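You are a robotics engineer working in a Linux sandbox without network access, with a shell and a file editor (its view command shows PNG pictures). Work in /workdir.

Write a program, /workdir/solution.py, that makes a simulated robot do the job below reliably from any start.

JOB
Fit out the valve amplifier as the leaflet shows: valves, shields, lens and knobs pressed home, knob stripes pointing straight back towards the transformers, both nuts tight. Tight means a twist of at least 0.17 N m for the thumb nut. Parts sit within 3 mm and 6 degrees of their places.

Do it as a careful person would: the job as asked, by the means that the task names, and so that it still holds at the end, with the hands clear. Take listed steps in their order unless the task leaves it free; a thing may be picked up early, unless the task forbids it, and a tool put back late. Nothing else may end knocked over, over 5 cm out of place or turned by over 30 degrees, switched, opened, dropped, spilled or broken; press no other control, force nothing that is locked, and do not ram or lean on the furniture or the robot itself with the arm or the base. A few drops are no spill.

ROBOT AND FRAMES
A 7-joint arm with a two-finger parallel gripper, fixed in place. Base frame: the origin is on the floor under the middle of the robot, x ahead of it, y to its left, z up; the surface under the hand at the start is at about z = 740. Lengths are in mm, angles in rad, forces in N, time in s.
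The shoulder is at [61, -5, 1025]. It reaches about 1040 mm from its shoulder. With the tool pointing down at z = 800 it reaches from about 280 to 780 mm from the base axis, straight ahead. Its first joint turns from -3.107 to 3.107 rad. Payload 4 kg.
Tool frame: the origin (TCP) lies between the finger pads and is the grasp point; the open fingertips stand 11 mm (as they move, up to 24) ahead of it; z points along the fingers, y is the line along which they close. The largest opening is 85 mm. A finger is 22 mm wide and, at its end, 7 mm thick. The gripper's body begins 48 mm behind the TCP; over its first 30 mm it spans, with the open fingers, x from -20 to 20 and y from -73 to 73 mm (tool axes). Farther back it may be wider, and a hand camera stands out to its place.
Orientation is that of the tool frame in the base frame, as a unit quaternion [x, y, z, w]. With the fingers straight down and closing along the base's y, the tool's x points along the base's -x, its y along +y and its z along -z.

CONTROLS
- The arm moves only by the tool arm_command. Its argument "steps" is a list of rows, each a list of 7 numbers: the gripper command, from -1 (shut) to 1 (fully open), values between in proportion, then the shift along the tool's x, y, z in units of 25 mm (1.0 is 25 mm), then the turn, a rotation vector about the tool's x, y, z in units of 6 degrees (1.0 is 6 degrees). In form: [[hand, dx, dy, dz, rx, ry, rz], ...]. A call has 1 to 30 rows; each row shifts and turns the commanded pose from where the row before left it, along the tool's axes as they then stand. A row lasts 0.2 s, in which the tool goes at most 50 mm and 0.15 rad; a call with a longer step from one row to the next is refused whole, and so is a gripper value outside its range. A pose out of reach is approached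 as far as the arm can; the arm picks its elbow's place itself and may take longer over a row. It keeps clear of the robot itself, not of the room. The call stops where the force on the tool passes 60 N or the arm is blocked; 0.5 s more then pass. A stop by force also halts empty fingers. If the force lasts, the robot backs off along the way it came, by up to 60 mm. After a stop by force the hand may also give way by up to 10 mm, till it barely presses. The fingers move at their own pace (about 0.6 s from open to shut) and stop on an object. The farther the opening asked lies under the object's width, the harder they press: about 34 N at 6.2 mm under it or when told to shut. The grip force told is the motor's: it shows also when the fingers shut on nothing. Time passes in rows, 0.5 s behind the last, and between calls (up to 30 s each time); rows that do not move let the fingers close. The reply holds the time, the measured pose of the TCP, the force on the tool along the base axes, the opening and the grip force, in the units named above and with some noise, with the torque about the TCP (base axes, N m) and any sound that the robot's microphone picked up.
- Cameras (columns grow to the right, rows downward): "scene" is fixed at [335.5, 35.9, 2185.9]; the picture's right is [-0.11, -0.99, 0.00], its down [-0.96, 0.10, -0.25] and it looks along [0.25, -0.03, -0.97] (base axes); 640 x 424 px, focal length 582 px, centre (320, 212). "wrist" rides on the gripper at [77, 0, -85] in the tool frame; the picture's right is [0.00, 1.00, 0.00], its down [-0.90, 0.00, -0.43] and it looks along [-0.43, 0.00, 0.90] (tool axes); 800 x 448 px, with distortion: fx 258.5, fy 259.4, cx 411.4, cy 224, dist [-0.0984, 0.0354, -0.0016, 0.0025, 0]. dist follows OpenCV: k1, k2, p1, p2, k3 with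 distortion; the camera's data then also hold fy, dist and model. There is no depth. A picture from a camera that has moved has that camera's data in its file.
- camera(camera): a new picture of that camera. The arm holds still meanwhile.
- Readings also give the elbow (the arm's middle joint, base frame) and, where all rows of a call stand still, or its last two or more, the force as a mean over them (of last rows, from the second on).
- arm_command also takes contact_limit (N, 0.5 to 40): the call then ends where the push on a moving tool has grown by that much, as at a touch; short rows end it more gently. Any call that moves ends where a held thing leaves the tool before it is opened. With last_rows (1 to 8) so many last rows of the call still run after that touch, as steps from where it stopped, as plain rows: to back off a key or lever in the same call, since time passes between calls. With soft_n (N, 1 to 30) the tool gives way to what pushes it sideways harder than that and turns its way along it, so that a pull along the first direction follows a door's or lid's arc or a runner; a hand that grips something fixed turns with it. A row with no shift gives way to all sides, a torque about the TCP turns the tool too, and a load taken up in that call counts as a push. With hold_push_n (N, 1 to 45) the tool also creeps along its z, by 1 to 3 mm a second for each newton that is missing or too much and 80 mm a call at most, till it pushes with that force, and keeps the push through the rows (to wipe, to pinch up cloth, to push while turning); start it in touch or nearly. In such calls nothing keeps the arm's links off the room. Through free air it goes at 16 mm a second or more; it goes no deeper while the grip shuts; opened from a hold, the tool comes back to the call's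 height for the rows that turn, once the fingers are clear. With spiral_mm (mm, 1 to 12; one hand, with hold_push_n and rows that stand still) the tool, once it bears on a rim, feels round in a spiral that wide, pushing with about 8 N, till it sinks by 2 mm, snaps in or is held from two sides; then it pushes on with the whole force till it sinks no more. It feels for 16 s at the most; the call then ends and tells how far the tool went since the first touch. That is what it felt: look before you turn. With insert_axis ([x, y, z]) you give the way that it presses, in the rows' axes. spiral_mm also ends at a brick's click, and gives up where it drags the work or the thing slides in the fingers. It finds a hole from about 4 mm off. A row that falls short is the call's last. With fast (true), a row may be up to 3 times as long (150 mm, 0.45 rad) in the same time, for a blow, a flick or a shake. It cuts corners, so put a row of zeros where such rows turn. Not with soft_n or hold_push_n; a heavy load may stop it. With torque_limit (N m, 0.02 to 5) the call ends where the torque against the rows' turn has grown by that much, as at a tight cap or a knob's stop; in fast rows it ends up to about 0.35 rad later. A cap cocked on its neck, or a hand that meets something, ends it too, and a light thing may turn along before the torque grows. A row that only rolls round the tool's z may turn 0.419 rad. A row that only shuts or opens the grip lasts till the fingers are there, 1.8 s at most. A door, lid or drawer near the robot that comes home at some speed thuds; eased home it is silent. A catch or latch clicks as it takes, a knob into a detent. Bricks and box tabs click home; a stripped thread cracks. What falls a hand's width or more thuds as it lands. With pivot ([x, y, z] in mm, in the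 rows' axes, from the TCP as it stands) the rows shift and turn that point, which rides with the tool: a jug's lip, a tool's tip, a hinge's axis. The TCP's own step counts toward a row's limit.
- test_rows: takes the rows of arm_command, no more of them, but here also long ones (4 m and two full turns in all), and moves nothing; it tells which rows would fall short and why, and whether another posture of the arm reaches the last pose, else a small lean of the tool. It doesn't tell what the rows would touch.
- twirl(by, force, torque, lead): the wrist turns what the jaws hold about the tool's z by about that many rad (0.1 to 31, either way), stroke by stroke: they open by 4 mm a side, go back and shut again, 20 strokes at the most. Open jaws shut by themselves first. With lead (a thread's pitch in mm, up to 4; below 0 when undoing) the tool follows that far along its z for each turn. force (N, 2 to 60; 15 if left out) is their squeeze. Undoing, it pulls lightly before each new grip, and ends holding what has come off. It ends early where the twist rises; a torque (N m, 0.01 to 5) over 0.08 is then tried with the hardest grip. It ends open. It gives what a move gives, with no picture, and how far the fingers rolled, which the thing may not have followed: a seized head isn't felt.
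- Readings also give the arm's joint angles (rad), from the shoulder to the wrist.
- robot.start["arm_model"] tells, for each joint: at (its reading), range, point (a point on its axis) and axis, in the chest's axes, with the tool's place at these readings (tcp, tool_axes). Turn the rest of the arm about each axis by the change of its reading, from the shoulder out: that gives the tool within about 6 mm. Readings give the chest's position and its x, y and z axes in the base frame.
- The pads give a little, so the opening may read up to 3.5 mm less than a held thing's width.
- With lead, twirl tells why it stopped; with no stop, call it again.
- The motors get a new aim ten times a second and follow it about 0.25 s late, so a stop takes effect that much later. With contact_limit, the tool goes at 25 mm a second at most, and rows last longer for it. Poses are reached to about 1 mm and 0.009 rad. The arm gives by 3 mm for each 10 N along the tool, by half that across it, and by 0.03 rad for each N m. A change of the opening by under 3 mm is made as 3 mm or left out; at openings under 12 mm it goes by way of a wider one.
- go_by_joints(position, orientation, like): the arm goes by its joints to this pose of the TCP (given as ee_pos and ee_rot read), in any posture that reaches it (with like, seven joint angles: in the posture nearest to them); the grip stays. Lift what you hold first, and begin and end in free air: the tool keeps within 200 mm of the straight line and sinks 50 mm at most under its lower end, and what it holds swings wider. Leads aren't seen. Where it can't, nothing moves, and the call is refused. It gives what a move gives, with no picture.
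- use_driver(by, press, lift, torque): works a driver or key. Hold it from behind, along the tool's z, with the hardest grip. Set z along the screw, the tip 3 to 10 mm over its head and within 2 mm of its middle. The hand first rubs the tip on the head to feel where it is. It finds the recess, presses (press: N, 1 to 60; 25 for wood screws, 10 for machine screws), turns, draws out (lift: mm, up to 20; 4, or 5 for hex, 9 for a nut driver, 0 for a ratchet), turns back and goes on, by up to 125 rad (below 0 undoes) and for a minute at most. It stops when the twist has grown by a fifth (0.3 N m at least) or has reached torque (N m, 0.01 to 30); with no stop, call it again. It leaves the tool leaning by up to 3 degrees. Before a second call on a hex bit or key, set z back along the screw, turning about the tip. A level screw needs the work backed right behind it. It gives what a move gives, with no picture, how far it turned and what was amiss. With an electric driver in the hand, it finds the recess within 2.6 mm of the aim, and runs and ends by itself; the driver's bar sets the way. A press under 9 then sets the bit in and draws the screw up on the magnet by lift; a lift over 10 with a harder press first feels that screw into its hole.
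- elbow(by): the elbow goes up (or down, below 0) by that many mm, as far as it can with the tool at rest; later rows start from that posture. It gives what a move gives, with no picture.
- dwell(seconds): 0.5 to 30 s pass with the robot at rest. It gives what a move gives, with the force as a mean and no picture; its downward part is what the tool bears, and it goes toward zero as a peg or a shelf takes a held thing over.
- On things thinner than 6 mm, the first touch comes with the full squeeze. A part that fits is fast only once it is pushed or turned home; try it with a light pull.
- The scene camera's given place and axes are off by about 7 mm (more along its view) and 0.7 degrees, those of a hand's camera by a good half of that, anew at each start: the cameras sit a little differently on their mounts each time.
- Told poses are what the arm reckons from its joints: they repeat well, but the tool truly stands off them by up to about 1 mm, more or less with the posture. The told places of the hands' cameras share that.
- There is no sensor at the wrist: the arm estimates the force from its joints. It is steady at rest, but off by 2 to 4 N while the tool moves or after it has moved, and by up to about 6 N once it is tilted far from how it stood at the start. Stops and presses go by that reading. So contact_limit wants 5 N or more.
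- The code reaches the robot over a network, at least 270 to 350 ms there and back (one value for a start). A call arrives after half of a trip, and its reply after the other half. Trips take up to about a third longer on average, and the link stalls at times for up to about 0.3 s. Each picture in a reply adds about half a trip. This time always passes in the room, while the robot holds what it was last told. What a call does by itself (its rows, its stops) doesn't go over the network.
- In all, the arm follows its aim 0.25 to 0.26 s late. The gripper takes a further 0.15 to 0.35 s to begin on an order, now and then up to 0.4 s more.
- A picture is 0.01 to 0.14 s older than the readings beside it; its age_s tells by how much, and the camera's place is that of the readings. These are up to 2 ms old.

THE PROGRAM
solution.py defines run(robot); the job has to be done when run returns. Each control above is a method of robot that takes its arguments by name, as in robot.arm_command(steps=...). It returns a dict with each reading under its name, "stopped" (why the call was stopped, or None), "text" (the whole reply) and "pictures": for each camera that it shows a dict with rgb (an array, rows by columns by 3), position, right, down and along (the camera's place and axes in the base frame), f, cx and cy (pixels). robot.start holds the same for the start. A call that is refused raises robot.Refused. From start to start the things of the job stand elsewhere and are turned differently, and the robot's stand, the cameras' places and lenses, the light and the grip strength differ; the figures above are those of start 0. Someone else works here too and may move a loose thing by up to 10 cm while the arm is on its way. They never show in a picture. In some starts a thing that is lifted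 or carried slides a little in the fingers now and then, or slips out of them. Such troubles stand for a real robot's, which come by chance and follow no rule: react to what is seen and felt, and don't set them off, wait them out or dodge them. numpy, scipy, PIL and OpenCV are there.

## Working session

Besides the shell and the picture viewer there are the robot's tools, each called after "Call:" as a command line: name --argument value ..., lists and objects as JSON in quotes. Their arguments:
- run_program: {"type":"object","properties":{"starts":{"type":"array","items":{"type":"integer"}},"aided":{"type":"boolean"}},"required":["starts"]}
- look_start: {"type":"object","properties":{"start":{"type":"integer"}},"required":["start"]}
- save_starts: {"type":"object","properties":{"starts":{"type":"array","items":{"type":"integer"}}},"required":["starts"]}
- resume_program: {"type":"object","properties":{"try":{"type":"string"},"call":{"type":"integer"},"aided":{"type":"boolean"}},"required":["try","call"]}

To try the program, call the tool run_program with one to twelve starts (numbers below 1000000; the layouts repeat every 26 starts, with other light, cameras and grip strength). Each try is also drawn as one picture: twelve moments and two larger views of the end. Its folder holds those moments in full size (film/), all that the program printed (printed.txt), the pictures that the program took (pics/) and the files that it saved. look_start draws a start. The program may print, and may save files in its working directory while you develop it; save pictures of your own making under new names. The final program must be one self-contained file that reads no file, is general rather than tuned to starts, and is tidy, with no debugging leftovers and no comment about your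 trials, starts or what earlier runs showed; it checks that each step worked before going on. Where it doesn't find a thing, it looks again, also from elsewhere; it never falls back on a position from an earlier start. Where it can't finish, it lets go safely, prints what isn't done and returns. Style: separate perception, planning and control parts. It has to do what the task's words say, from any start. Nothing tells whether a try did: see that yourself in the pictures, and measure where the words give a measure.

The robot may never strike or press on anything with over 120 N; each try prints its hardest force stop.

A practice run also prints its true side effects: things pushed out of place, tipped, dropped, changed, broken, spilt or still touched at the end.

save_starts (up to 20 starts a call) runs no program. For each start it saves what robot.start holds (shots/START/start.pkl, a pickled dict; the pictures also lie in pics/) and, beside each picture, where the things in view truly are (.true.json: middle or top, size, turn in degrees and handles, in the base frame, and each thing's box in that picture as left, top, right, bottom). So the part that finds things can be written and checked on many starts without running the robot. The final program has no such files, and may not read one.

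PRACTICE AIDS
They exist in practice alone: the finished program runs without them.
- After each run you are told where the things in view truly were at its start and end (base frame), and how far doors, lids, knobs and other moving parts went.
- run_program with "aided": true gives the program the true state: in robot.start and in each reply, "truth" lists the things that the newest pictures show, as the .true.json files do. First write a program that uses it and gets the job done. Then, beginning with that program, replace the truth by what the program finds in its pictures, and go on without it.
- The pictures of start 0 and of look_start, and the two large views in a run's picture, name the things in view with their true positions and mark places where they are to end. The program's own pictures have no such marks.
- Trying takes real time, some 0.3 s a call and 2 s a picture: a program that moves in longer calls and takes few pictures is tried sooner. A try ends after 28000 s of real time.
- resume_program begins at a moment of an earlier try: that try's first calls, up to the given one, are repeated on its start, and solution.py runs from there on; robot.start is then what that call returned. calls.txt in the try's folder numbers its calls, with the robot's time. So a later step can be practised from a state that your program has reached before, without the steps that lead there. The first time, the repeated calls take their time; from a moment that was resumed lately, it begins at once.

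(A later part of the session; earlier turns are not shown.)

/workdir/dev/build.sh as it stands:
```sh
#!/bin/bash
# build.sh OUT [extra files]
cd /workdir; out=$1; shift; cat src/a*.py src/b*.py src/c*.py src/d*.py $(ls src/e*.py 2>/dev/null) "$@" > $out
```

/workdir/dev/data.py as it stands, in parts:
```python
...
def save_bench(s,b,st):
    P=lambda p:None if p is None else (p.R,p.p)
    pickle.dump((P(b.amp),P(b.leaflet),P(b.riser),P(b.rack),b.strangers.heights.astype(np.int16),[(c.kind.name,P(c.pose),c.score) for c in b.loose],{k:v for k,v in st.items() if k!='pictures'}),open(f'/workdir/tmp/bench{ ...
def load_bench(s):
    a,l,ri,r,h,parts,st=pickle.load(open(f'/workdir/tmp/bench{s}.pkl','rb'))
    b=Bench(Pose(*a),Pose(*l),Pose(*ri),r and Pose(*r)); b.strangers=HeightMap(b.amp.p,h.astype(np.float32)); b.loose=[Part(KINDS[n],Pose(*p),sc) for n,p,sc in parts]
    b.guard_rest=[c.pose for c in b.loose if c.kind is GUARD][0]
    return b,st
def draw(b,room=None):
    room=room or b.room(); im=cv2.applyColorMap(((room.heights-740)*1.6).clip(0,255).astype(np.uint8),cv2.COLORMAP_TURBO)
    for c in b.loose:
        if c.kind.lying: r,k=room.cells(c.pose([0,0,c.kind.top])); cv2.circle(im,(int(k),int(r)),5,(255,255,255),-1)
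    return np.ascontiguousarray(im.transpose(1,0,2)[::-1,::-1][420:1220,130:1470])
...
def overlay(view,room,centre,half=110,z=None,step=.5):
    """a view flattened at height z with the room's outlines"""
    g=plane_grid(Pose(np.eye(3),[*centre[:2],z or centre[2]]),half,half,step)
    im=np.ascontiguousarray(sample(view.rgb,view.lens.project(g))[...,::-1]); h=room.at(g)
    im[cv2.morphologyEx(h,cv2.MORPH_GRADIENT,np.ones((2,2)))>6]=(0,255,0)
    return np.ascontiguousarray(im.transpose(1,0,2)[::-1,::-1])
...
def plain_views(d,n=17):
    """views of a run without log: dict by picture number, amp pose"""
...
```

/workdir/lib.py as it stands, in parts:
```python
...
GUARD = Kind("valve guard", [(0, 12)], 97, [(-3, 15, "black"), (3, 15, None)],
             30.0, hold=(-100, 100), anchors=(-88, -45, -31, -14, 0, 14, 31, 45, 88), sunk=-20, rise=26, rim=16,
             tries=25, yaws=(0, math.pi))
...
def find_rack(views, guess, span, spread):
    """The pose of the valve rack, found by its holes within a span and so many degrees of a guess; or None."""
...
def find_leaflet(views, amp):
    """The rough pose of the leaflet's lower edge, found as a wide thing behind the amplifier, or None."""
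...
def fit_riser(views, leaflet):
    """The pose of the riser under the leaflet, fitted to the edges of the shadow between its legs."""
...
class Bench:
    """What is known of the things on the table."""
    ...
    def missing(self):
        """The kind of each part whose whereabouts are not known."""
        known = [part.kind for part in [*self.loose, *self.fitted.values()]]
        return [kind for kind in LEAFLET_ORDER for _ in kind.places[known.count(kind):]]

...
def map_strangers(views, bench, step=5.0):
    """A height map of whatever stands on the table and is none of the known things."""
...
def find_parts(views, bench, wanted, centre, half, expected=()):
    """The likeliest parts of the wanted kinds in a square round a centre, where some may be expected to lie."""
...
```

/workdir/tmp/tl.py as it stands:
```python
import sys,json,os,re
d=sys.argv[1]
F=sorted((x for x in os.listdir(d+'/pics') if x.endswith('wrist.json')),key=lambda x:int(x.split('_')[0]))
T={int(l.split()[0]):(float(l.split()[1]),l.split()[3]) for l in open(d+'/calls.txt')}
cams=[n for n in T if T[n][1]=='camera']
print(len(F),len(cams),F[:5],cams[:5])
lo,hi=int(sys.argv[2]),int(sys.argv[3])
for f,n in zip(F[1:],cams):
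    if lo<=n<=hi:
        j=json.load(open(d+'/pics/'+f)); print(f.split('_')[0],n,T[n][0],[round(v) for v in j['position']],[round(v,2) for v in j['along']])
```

View /workdir/tmp/a.png

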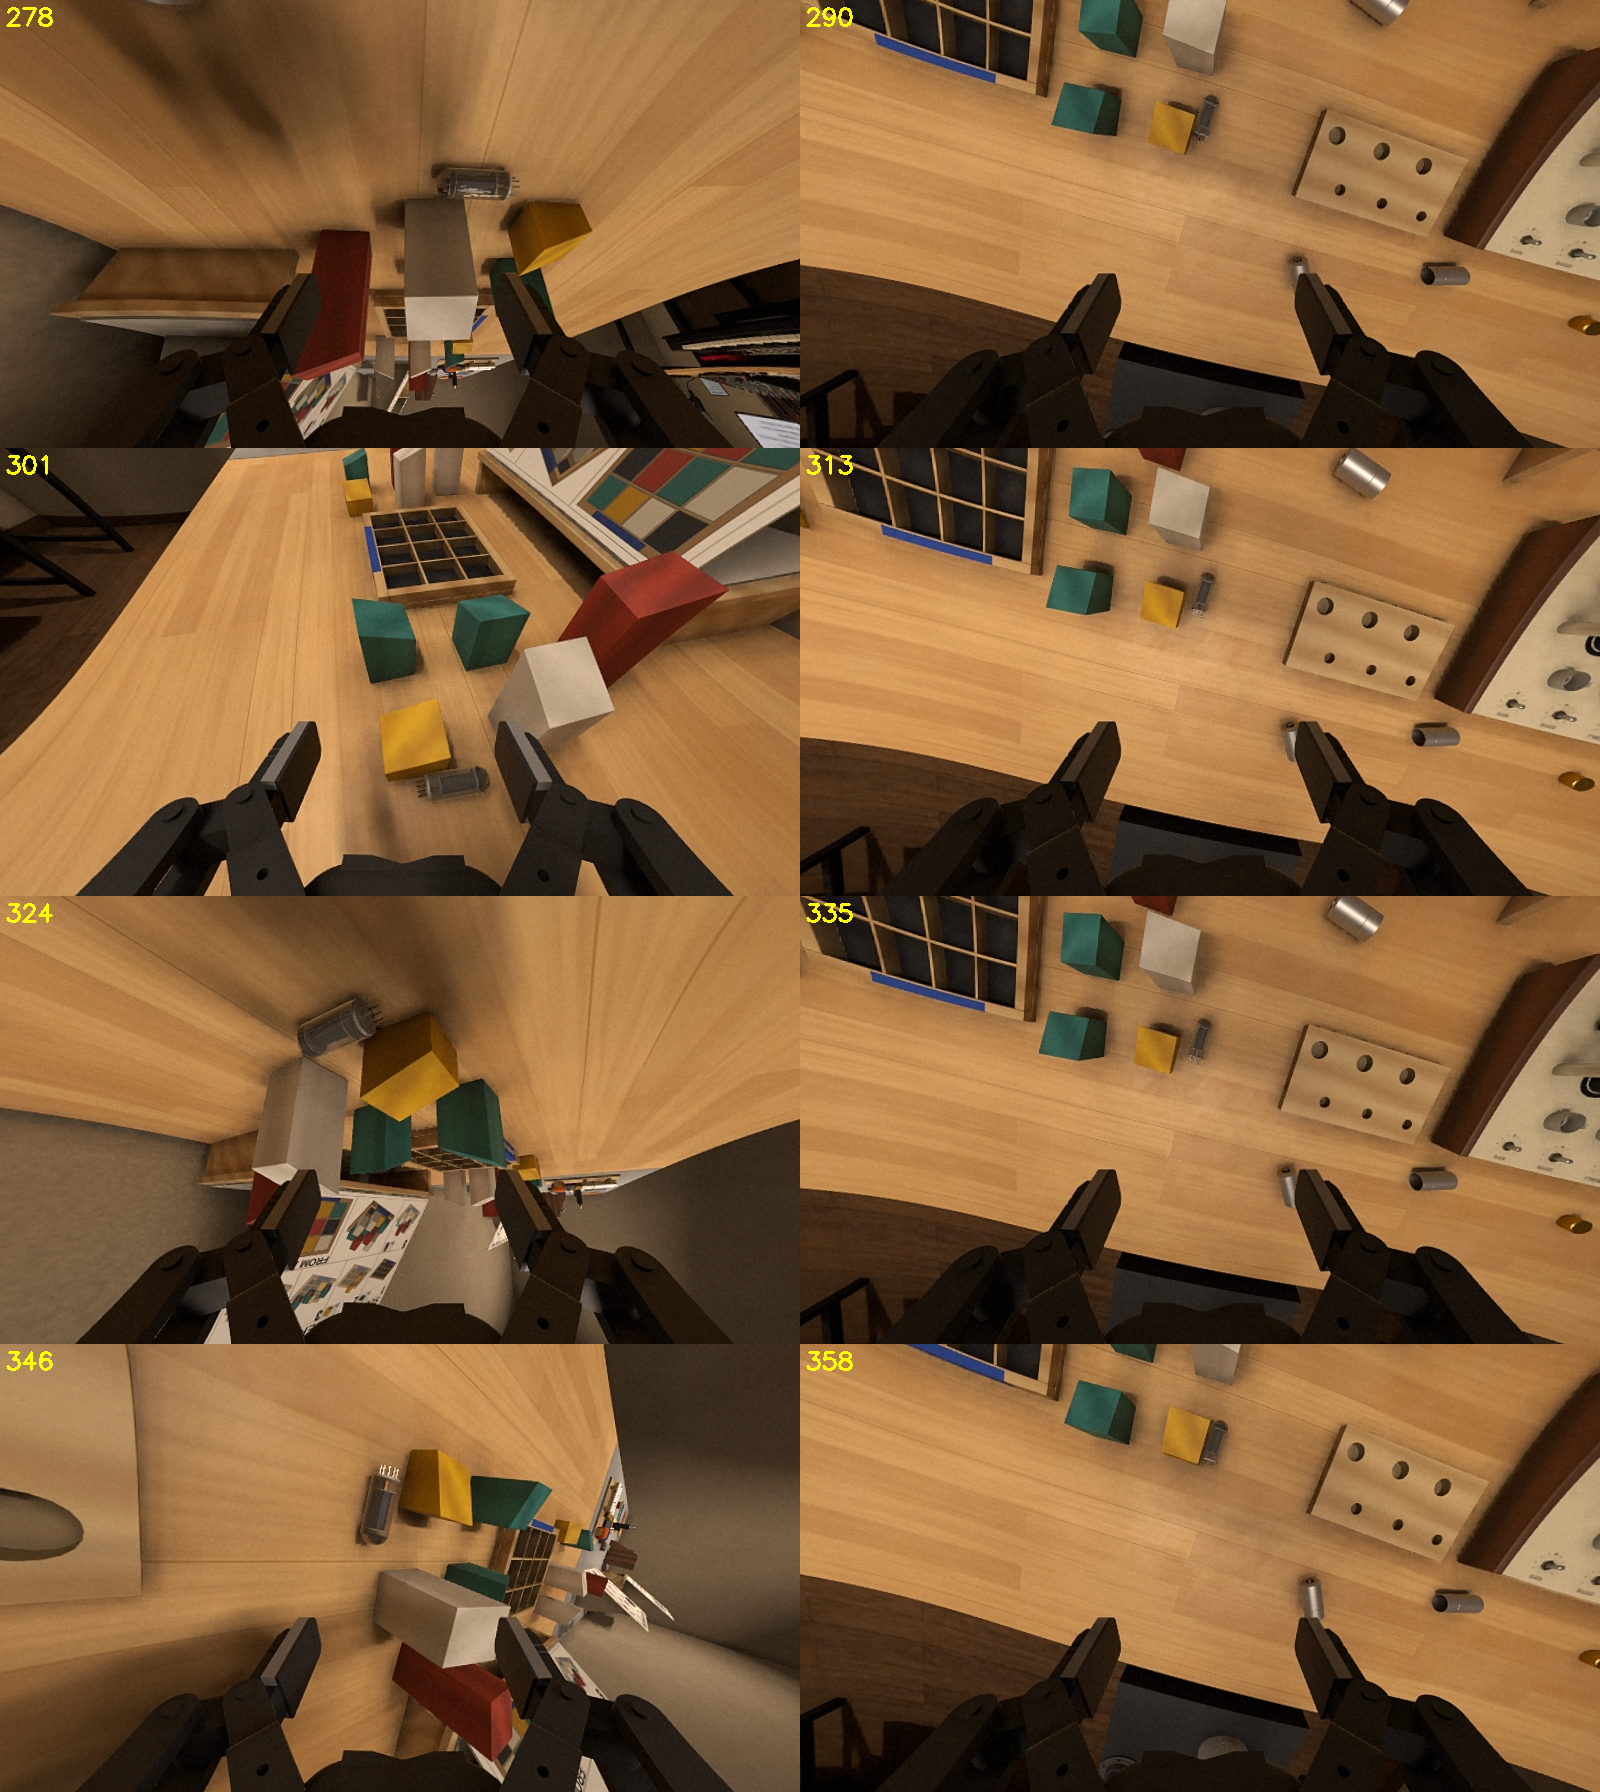

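```bash
cd /workdir; export OMP_NUM_THREADS=1; dev/build.sh lib.py; cat > tmp/q1.py <<'E'
import sys; sys.path.insert(0,'/workdir')
from dev.data import *
import time
def plain_bench(d,n):
    V,amp=plain_views(d,n); W=[V[c] for c in V.calls[:n]]
    lf=find_leaflet(W,amp); b=Bench(amp,lf,fit_riser(W,lf),find_rack(W,amp,560,178)); b.loose=find_parts(W,b,b.missing(),amp.p,640)
    b.guard_rest=next(p.pose for p in b.loose if p.kind is GUARD); b.strangers=map_strangers(W,b)
    return b,V
if __name__=='__main__':
    st=load_bench(16)[1]
    for s,n in ((1030,19),(1027,19),(1031,19)):
        b,V=plain_bench(f'runs/055_start{s}',n)
        print(s,[(p.kind.name,p.pose.p.round(),round(p.score,2)) for p in b.loose])
        save_bench(f'w{s}',b,load_bench(f'v{s%26}')[1])
        if s==1030:
            room=b.room(); cv2.imwrite('tmp/a.png',np.hstack([overlay(V[290],room,[580,180,750],160,step=.4),overlay(V[358],room,[580,180,750],160,step=.4)]))
            cv2.imwrite('tmp/b.png',draw(b))
E
python tmp/tl.py runs/055_start1027 0 60 | awk '{print $1,$2,$3,$4,$5,$6}' | tr '\n' ';'; echo;  python tmp/tl.py runs/055_start1031 0 60 | awk '{print $1,$2,$3,$4,$5,$6}' | tr '\n' ';'; time python tmp/q1.py
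```

```text
654 653 ['000_wrist.json', '003_wrist.json', '005_wrist.json', '008_wrist.json',;003 2 8.2 [502, -134, 1199];005 4 11.6 [447, -51, 1199];008 6 21.6 [385, 4, 1047];010 8 25.0 [410, -10, 1061];015 11 40.2 [401, -86, 1061];017 13 43.2 [413, -93, 1047];020 15 46.3 [365, 106, 1079];022 17 49.5 [330, -188, 1080];025 19 56.9 [316, -292, 1079];027 21 60.3 [427, -50, 1079];030 23 63.7 [375, 211, 1080];032 25 66.1 [448, 353, 1079];035 27 69.1 [564, 82, 1079];037 29 72.2 [529, -212, 1079];040 31 75.2 [353, -448, 1079];042 33 78.8 [419, -478, 1080];045 35 81.4 [563, -296, 1080];047 37 84.4 [631, -74, 1078];050 39 87.0 [616, 158, 1079];052 41 89.6 [519, 367, 1079];055 43 112.1 [434, 208, 1111];057 45 115.0 [434, 209, 948];
697 696 ['000_wrist.json', '003_wrist.json', '006_wrist.json', '008_wrist.json',;003 2 8.9 [502, -135, 1199];006 4 18.8 [567, -37, 1047];008 6 22.5 [590, -52, 1061];013 9 35.6 [578, -128, 1061];015 11 39.5 [589, -134, 1047];018 13 43.3 [368, 94, 1080];020 15 47.3 [323, -199, 1079];023 17 54.8 [305, -302, 1080];025 19 58.4 [425, -65, 1079];028 21 62.1 [382, 197, 1079];030 23 64.9 [460, 338, 1079];033 25 68.0 [567, 63, 1080];035 27 71.3 [522, -229, 1079];038 29 74.4 [337, -460, 1079];040 31 77.1 [456, -558, 1080];043 33 80.5 [625, -358, 1080];045 35 83.1 [712, -110, 1079];048 37 85.9 [703, 153, 1079];050 39 88.6 [601, 394, 1079];053 41 111.6 [565, 96, 1083];055 43 114.7 [564, 96, 918];078 60 165.5 [364, 380, 1108];1030 [('thumb nut', array([ 441., -480.,  747.]), np.float64(0.9)), ('knob', array([ 469., -668.,  748.]), np.float64(0.87)), ('knob', array([ 404., -757.,  748.]), np.float64(0.86)), ('valve shield', array([738.,  25., 754.]), np.float64(0.86)), ('knob', array([ 485., -560.,  748.]), np.float64(0.86)), ('thumb nut', array([ 389., -593.,  747.]),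 np.float64(0.85)), ('knob', array([ 561., -569.,  748.]), np.float64(0.82)), ('small valve', array([ 764., -109.,  750.]), np.float64(0.81)), ('output valve', array([ 440., -389.,  755.]), np.float64(0.8)), ('small valve', array([ 674., -119.,  750.]), np.float64(0.77)), ('lamp lens', array([ 566., -700.,  748.]), np.float64(0.77)), ('output valve', array([581.,  95., 755.]), np.float64(0.77)), ('small valve', array([639., 123., 750.]), np.float64(0.73)), ('valve shield', array([ 461., -225.,  754.]), np.float64(0.73)), ('valve guard', array([ 695., -688.,  757.]), np.float64(0.71)), ('rectifier valve', array([716., 103., 758.]), np.float64(0.7)), ('valve shield', array([399., -16., 754.]), np.float64(0.67))]Traceback (most recent call last):
  File "/workdir/tmp/q1.py", line 14, in <module>
    save_bench(f'w{s}',b,load_bench(f'v{s%26}')[1])
                         ~~~~~~~~~~^^^^^^^^^^^^
  File "/workdir/dev/data.py", line 23, in load_bench
    a,l,ri,r,h,parts,st=pickle.load(open(f'/workdir/tmp/bench{s}.pkl','rb'))
                                    ~~~~^^^^^^^^^^^^^^^^^^^^^^^^^^^^^^^^^^^
FileNotFoundError: [Errno 2] No such file or directory: '/workdir/tmp/benchv16.pkl'

real	0m22.093s
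user	0m20.389s
sys	0m0.915s
```

View /workdir/tmp/a.png

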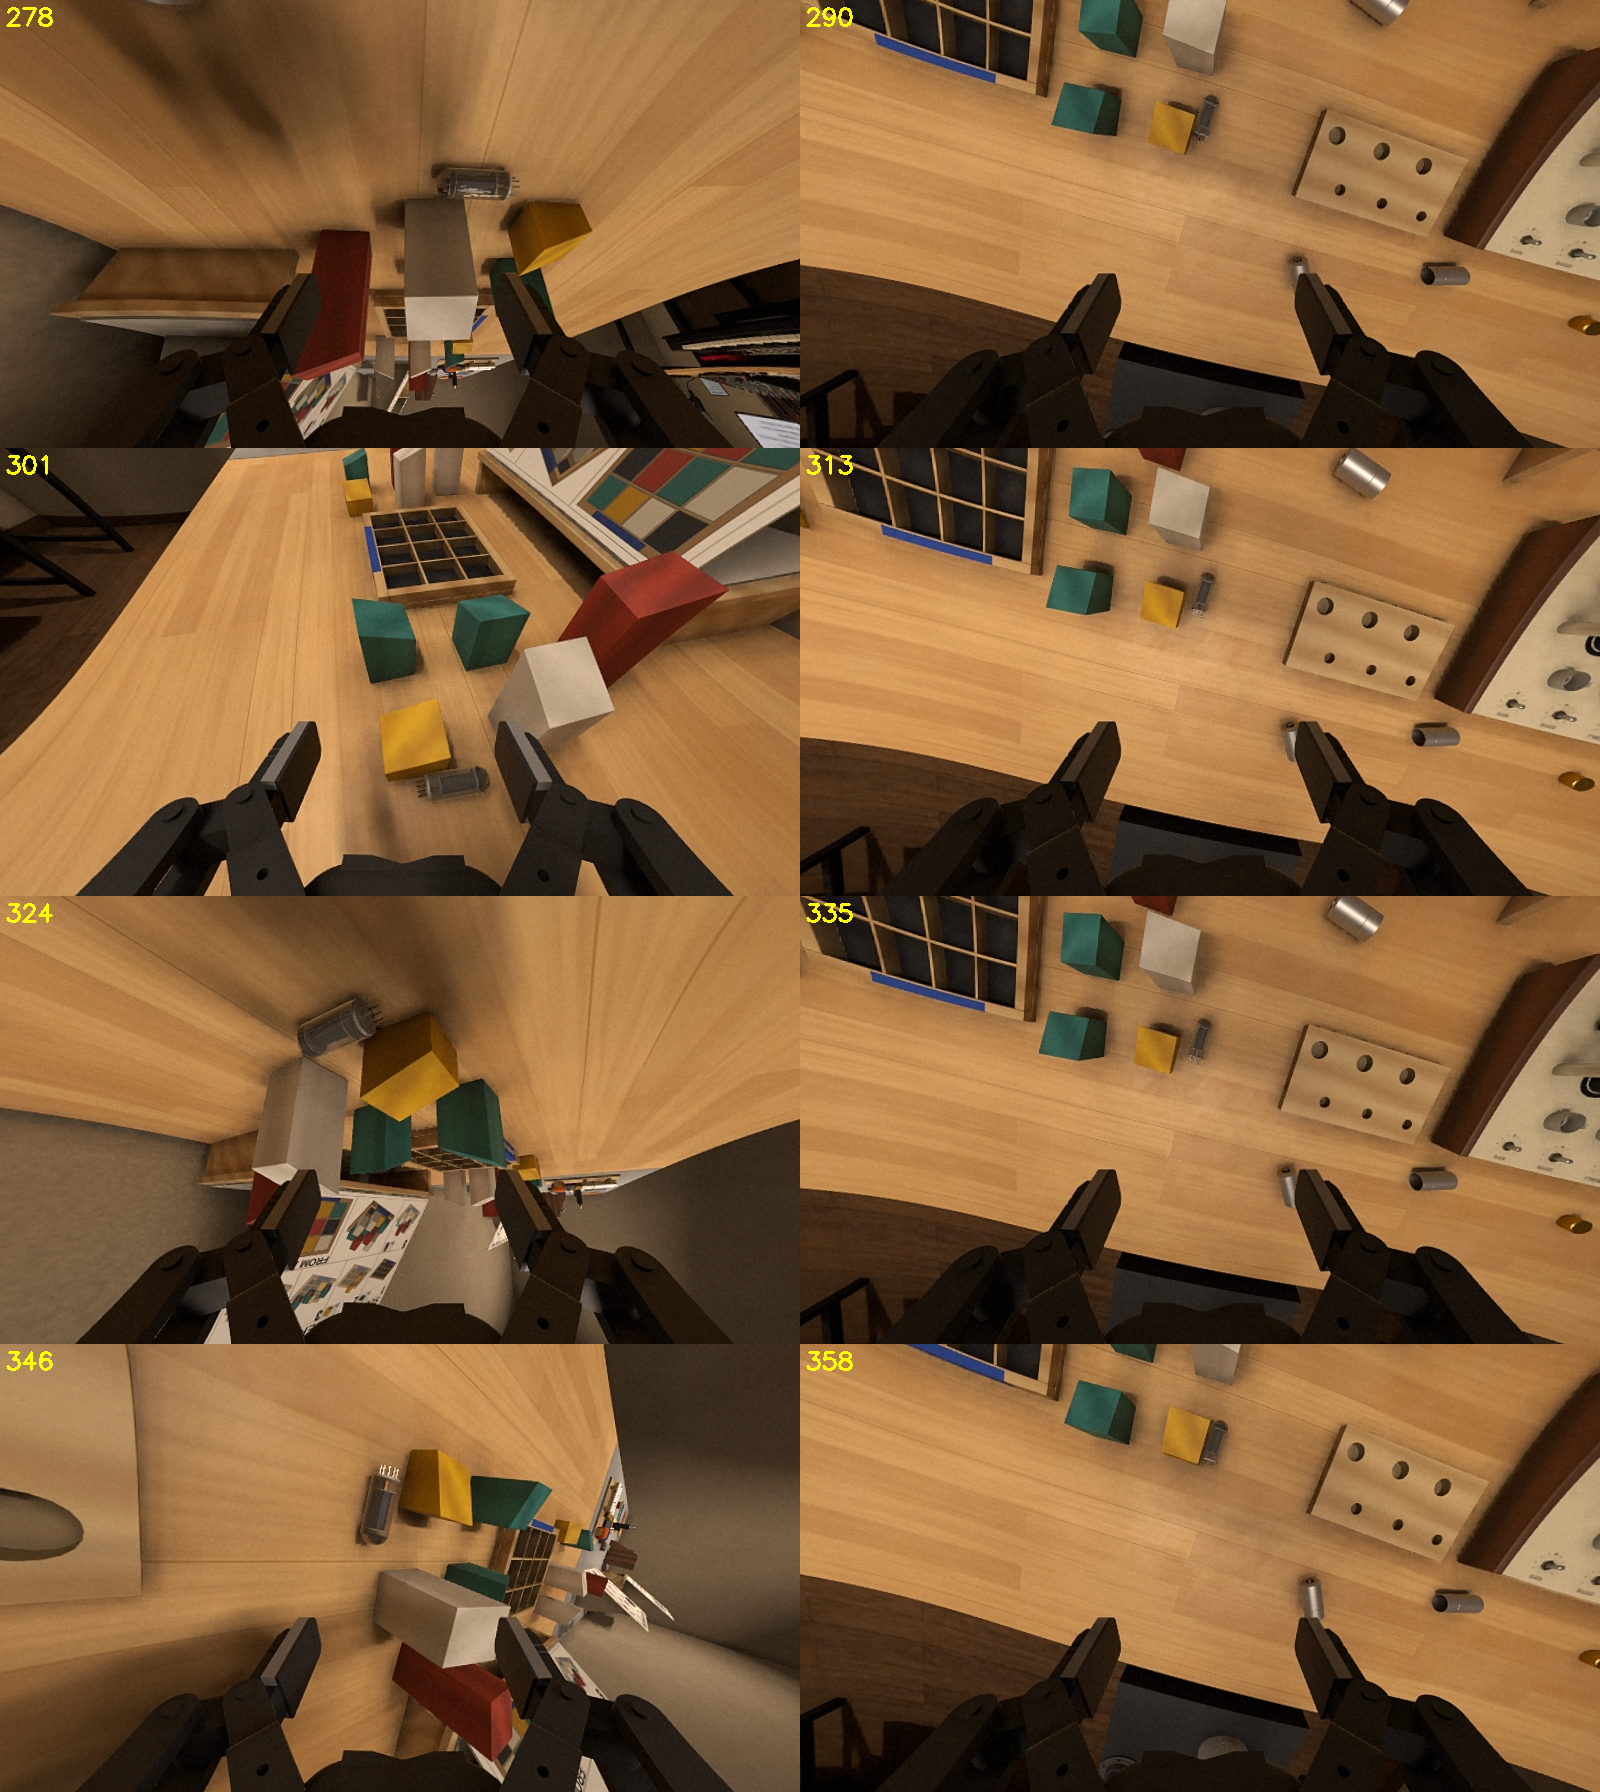

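View /workdir/tmp/b.png

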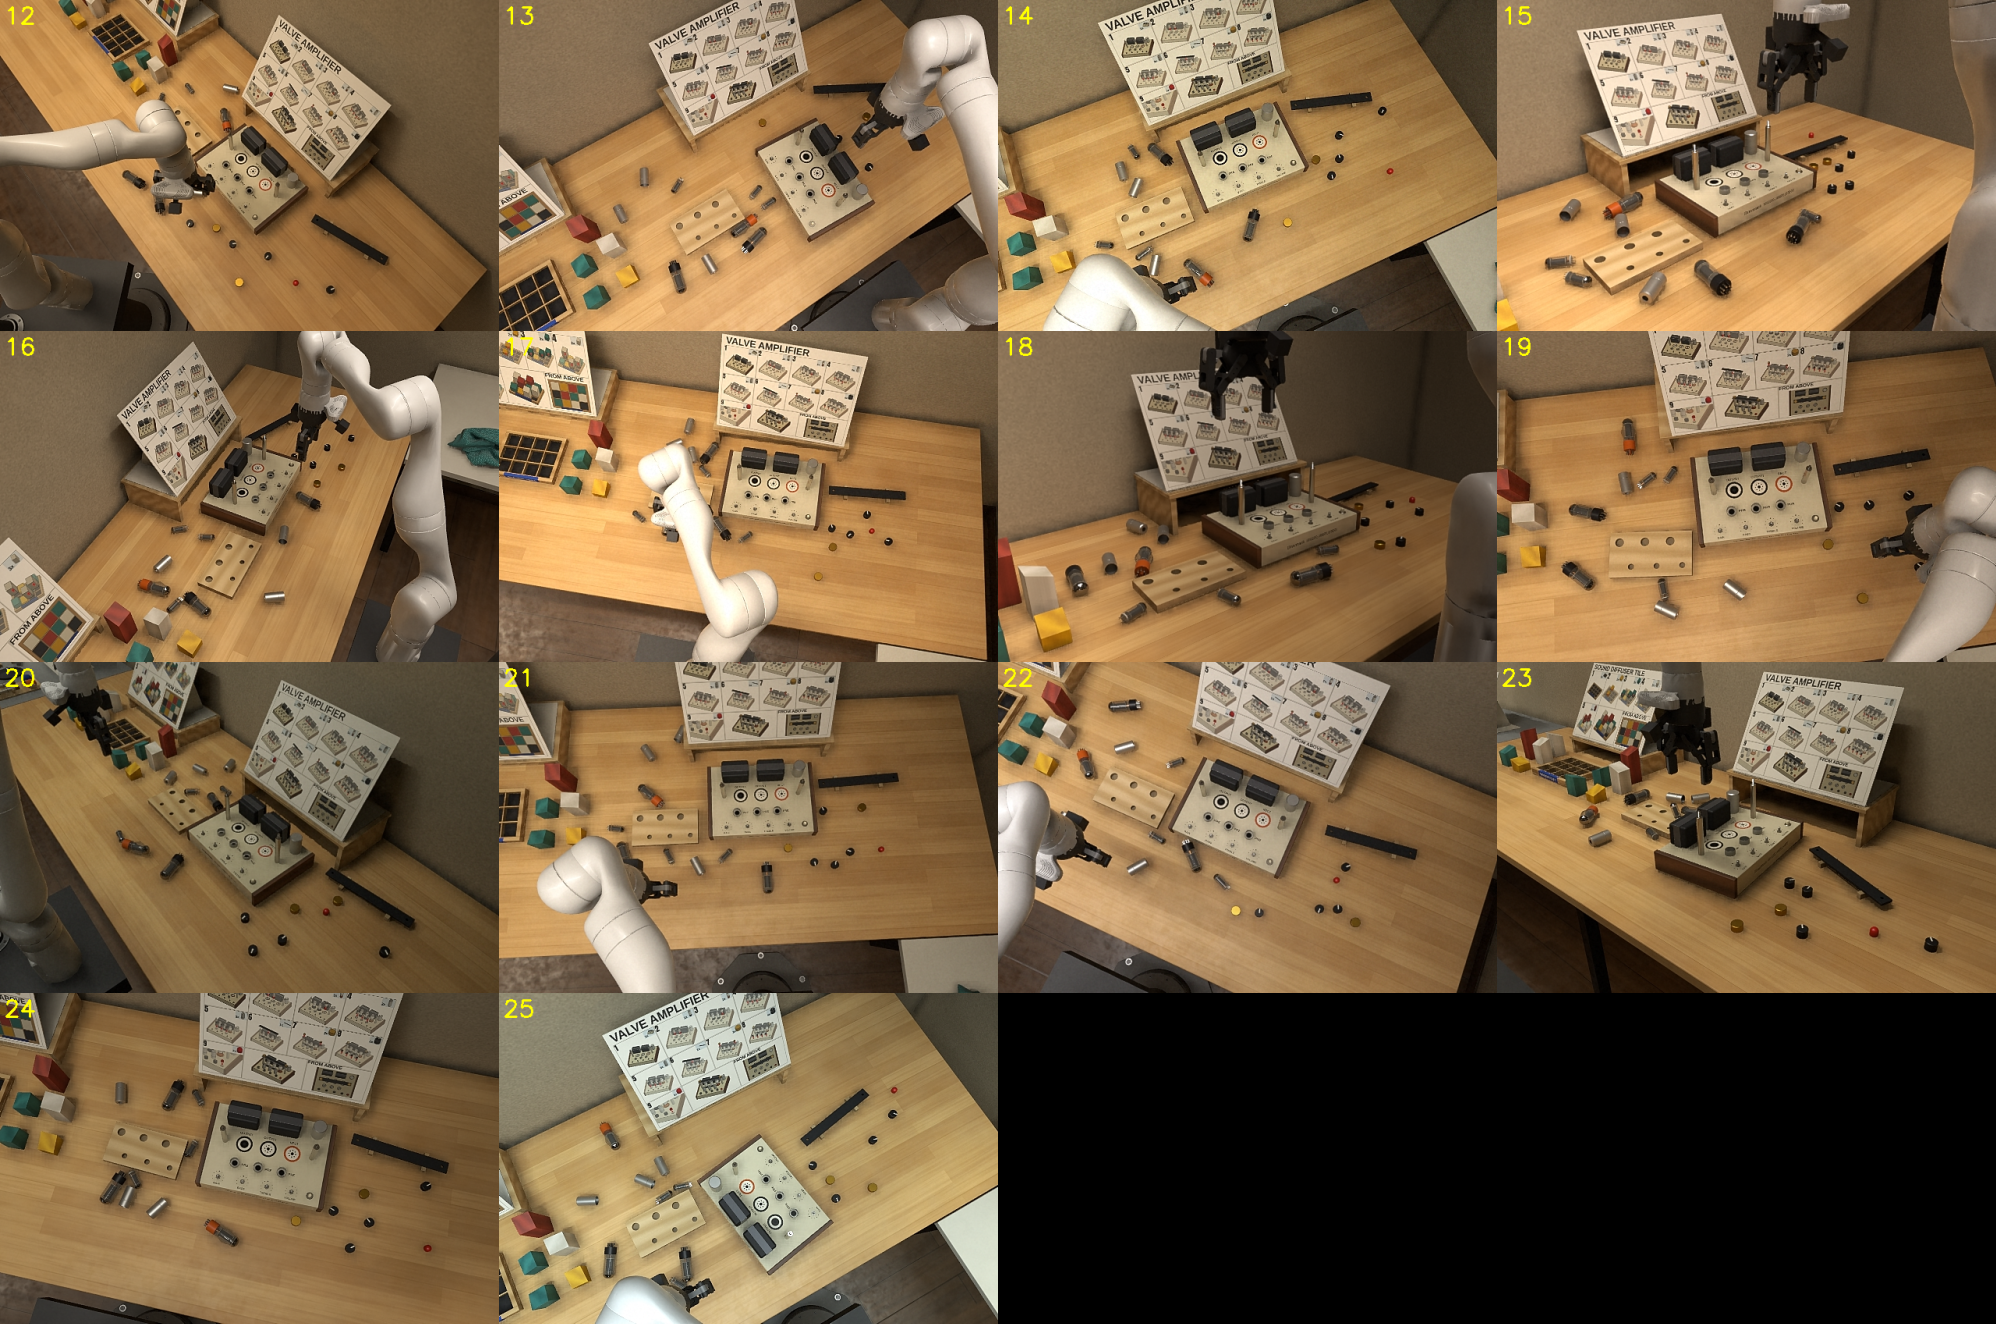

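```bash
cd /workdir; export OMP_NUM_THREADS=1; ls tmp/bench*.pkl | tr '\n' ' '; cat tmp/p1.py; sed -i "s/load_bench(f'v{s%26}')\[1\]/load_bench(s%26)[1]/; s/((1030,19),(1027,19),(1031,19))/((1030,19),(1027,20),(1031,19))/; s/print(s,.*/print(s,[(p.kind.name[-6:],p.pose.p[:2].round().tolist(),round(float(p.score),2)) for p in b.loose])/" tmp/q1.py; rm tmp/a.png tmp/b.png; time python tmp/q1.py
```

```text
tmp/bench0.pkl tmp/bench1.pkl tmp/bench10.pkl tmp/bench106.pkl tmp/bench107.pkl tmp/bench108.pkl tmp/bench109.pkl tmp/bench11.pkl tmp/bench110.pkl tmp/bench111.pkl tmp/bench112.pkl tmp/bench12.pkl tmp/bench13.pkl tmp/bench14.pkl tmp/bench15.pkl tmp/bench16.pkl tmp/bench17.pkl tmp/bench18.pkl tmp/bench19.pkl tmp/bench2.pkl tmp/bench20.pkl tmp/bench21.pkl tmp/bench22.pkl tmp/bench23.pkl tmp/bench24.pkl tmp/bench25.pkl tmp/bench3.pkl tmp/bench4.pkl tmp/bench5.pkl tmp/bench6.pkl tmp/bench7.pkl tmp/bench8.pkl tmp/bench9.pkl tmp/benchu1000.pkl tmp/benchu1001.pkl tmp/benchu1002.pkl tmp/benchu1003.pkl tmp/benchu1005.pkl tmp/benchu1006.pkl tmp/benchu106.pkl tmp/benchu108.pkl tmp/benchx1023.pkl import sys,time; sys.path.insert(0,'.')
from dev.data import *
def dry(s,verbose=False,kinds=LEAFLET_ORDER):
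    b,st=load_bench(s); job=Job(type('R',(),{'start':st})); job.bench=b; pl=job.planner; kin=pl.kin; q=np.array(st['joint angles']); out=[]; t0=time.time(); inv=b.riser.inverse()
    for kind in LEAFLET_ORDER:
        o=[]
        for place in sorted(kind.places,key=lambda p:-np.linalg.norm(b.amp([*p,0])-kin.shoulder)):
            tag=''
            if kind not in kinds:
                b.loose.remove(next(p for p in b.loose if p.kind is kind)); b.fitted[kind,place]=Part(kind,b.seat(kind,place)); continue
            for attempt in range(8):
                job.arm.joints=q
                action,*args=next((m for m in job.moves(kind,place,False) if m[-1]),[None])
                if not action:
                    c=next(p for p in b.loose if p.kind is kind); tag+='NONE'+str(c.pose.p.round()[:2]); b.loose.remove(c); b.fitted[kind,place]=Part(kind,b.seat(kind,place)); break
                part,pr=args[0],args[-1]
                if action.__name__=='shove':
                    run=pr.end.tool.p-pr.start.tool.p; n=np.linalg.norm(run); d=run*((0.7 if abs(unit(run)@part.spine)>.9 else .45) if pr.on_top else (n-12)/n)
                    tag+=f"{'T' if pr.on_top else 'S'}{np.linalg.norm(d):.0f}>"; tip=pr.start.tool([0,0,24]); a=(tip-part.pose.p)@part.spine
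                    if verbose: print('shove',kind.name,inv(part.pose.p).round(),'run',(inv.R@run).round(),pr.on_top,'tip',inv(tip).round(),(inv.R@pr.start.tool.axis).round(2),round(pr.start.cost,1),pr.start.opening,round(math.degrees(angle_between(d,part.spine))))
                    if kind is GUARD and abs(a)>25 and abs(unit(d)@part.spine)<.1:
                        piv=part.pose.p-np.sign(a)*70*part.spine; part.pose=part.pose.turned(Z*math.atan(np.cross(np.sign(a)*part.spine,d)[2]/(70+abs(a))),piv); part.pose=part.pose.at_height(752)
                    else: part.pose=part.pose.shifted(d)
                    continue
                done=action.__name__=='install'
                if not done: job.fetched.add(part)
                g,r,load=pr.grip,pr.release,pr.load; room=b.room(without=[part])
                q1=kin.posture(g.way[-1],g.posture,5.)[0]; q2=kin.posture(r.way[-1],r.posture,5.)[0]
                R1=pl.route(q,q1,room,85,None); R2=pl.route(q1,q2,room,kind.width,load)
                if verbose:
                    t=part.pose.inverse()@g.tool
                    print(kind.name,place,done,inv(part.pose.p).round(),'slant',round(math.degrees(angle_between(t.axis,-Z))),'roll',round(math.degrees(math.asin(g.tool.R[2,1]))),'load',load.pose.p.round(1),'open',g.opening-kind.width,r.opening-kind.width,'grip z',(inv.R@g.tool.axis).round(2),round(g.cost,1),round(r.cost,1))
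                q=q2; skew=math.degrees(angle_between(Part(kind,g.tool@load.pose).spine,part.spine)); off=np.linalg.norm((g.tool@load.pose).p-part.pose.p)
                tag+=('' if done else 'f' if skew<2 and off<2 else 'w%d/%d_'%(skew,off))+(f'{pr.cost:.0f}' if pr.cost>6.5 else '.')+''.join('!' if R is None else '' for R in (R1,R2))
                part.pose=r.tool@load.pose
                if done: b.loose.remove(part); b.fitted[kind,place]=part; break
                part.pose=come_to_rest(part,b.supports()); tag+='>'
            o.append(tag)
        if o: out.append(kind.name[:2]+' '+' '.join(o))
    print(s,f'{time.time()-t0:.0f}s',' | '.join(out),flush=True)
if __name__=='__main__':
    ks=[k for k in LEAFLET_ORDER if any(a[1:] in k.name for a in sys.argv[1:] if a[0]=='+')] or LEAFLET_ORDER
    for s in sys.argv[1:]:
        if s[0]!='+': dry(int(s.strip('v')),'v' in s,ks)
1030 [('mb nut', [441.0, -480.0], 0.9), ('knob', [469.0, -668.0], 0.87), ('knob', [404.0, -757.0], 0.86), ('shield', [738.0, 25.0], 0.86), ('knob', [485.0, -560.0], 0.86), ('mb nut', [389.0, -593.0], 0.85), ('knob', [561.0, -569.0], 0.82), (' valve', [764.0, -109.0], 0.81), (' valve', [440.0, -389.0], 0.8), (' valve', [674.0, -119.0], 0.77), ('p lens', [566.0, -700.0], 0.77), (' valve', [581.0, 95.0], 0.77), (' valve', [639.0, 123.0], 0.73), ('shield', [461.0, -225.0], 0.73), (' guard', [695.0, -688.0], 0.71), (' valve', [716.0, 103.0], 0.7), ('shield', [399.0, -16.0], 0.67)]
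1027 [(' guard', [693.0, -359.0], 0.9), ('knob', [534.0, -280.0], 0.86), ('knob', [566.0, -211.0], 0.86), ('mb nut', [749.0, -35.0], 0.85), ('knob', [436.0, -233.0], 0.85), ('knob', [545.0, -413.0], 0.84), ('mb nut', [582.0, -342.0], 0.84), (' valve', [436.0, 198.0], 0.82), (' valve', [707.0, 308.0], 0.81), (' valve', [489.0, 201.0], 0.78), (' valve', [507.0, 101.0], 0.77), (' valve', [558.0, 115.0], 0.77), ('shield', [448.0, 343.0], 0.73), ('p lens', [516.0, -468.0], 0.71), (' valve', [466.0, 435.0], 0.7), ('shield', [785.0, 381.0], 0.66), ('shield', [721.0, 502.0], 0.66)]
1031 [('mb nut', [518.0, -328.0], 0.89), ('mb nut', [416.0, -291.0], 0.89), ('knob', [644.0, -429.0], 0.85), ('knob', [568.0, -379.0], 0.85), ('knob', [564.0, -502.0], 0.85), ('shield', [795.0, 250.0], 0.82), ('knob', [579.0, -319.0], 0.79), ('p lens', [592.0, -448.0], 0.78), (' valve', [519.0, 308.0], 0.76), ('shield', [876.0, 216.0], 0.75), (' valve', [714.0, 126.0], 0.75), (' valve', [505.0, -47.0], 0.74), (' valve', [522.0, 35.0], 0.72), (' guard', [718.0, -422.0], 0.69), (' valve', [781.0, 124.0], 0.68), ('shield', [765.0, 181.0], 0.67), (' valve', [514.0, 204.0], 0.66)]
real	0m51.844s
user	0m50.750s
sys	0m1.823s
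```

View /workdir/tmp/a.png

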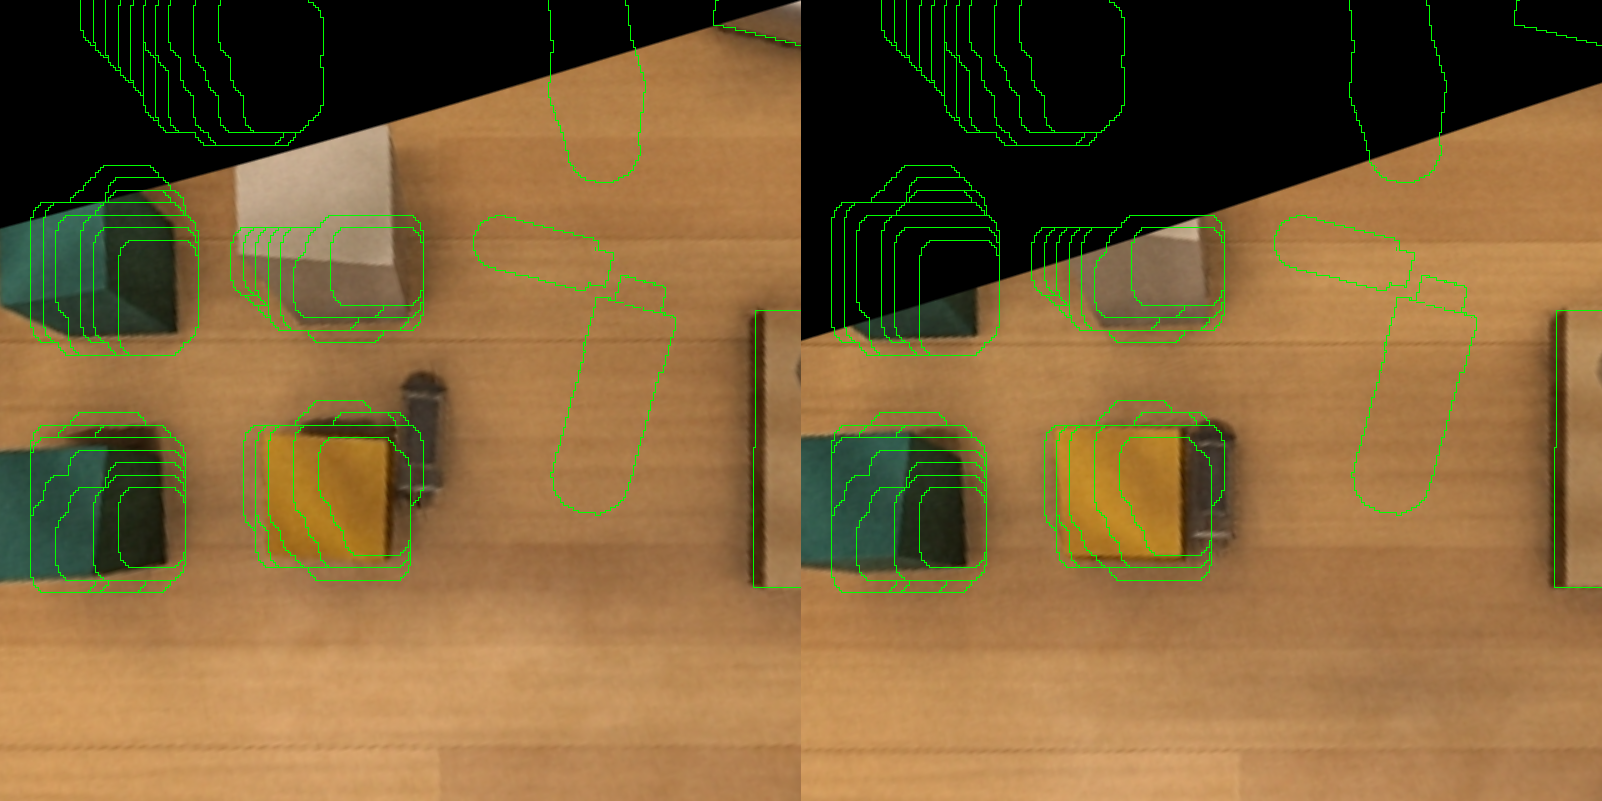

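```bash
cd /workdir; export OMP_NUM_THREADS=1; sed -i "s/dry(int(s.strip('v')),'v' in s,ks)/dry(s.strip('v') if s.strip('v')[0] in 'wux' else int(s.strip('v')),'v' in s,ks)/" tmp/p1.py; python tmp/p1.py vw1027 +nut; python tmp/tl.py runs/055_start1027 300 900 | awk '{ if ($6+0<1075 || $6+0>1085) print }' | head -60; grep -n twirl runs/055_start1027/calls.txt | sed -n '1p;$p'
```

```text
thumb nut (-112, 12) True [ 331. -195. -103.] slant 0 roll 0 load [ 0.   0.  18.9] open 14.000000000000004 14.000000000000004 grip z [ 0.  0. -1.] 2.9 0.1
thumb nut (112, 12) True [  25.  -28. -103.] slant 38 roll 0 load [-4.9  0.  22.3] open 10.000000000000004 14.000000000000004 grip z [ 0.15  0.59 -0.79] 5.7 0.3
w1027 2s th . .
654 653 ['000_wrist.json', '003_wrist.json', '005_wrist.json', '008_wrist.json', '010_wrist.json'] [2, 4, 6, 8, 11]
345 304 644.9 [445, 61, 1000] [-0.06, -0.96, -0.29]
364 322 674.5 [503, 178, 915] [0.02, -0.43, -0.9]
381 338 712.1 [329, 468, 1108] [0.04, -0.03, -1.0]
383 340 715.0 [329, 469, 940] [0.04, -0.03, -1.0]
410 366 763.0 [570, 144, 1106] [-0.1, -0.09, -0.99]
412 368 765.9 [570, 145, 942] [-0.1, -0.09, -0.99]
438 393 816.9 [675, 255, 1107] [-0.03, 0.04, -1.0]
440 395 819.7 [717, 285, 941] [-0.03, 0.04, -1.0]
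467 420 875.1 [461, 342, 1112] [0.08, -0.0, -1.0]
469 422 878.1 [460, 342, 945] [0.08, -0.01, -1.0]
515 466 983.1 [383, 8, 1046] [0.42, -0.05, -0.91]
517 468 986.5 [406, -6, 1061] [0.17, -0.02, -0.98]
520 471 1001.6 [398, -83, 1061] [0.17, -0.02, -0.99]
522 473 1004.8 [410, -88, 1047] [0.34, -0.04, -0.94]
524 475 1010.5 [413, 332, 1109] [-0.44, 0.35, -0.83]
527 477 1013.4 [413, 332, 937] [-0.44, 0.36, -0.82]
553 502 1066.9 [759, 391, 1113] [0.41, -0.19, -0.89]
555 504 1069.8 [760, 394, 942] [0.41, -0.2, -0.89]
572 521 1119.8 [362, 372, 1114] [-0.08, 0.19, -0.98]
574 523 1122.8 [361, 372, 947] [-0.07, 0.19, -0.98]
619 566 1193.5 [752, 450, 1104] [-0.08, 0.23, -0.97]
622 569 1198.0 [779, 470, 943] [-0.08, 0.23, -0.97]
637 584 1235.3 [357, 378, 1114] [0.16, -0.13, -0.98]
639 586 1238.2 [357, 377, 946] [0.16, -0.13, -0.98]
685 630 1310.7 [718, -284, 918] [-0.11, -0.43, -0.9]
709 653 1354.2 [645, -385, 915] [-0.34, 0.25, -0.91]
754 695 1623.9 [749, -35, 1114] [0.21, -0.05, -0.98]
757 698 1628.4 [749, -35, 947] [0.2, -0.05, -0.98]
676:676 1412.1 s twirl
690:690 1615.1 s twirl
```

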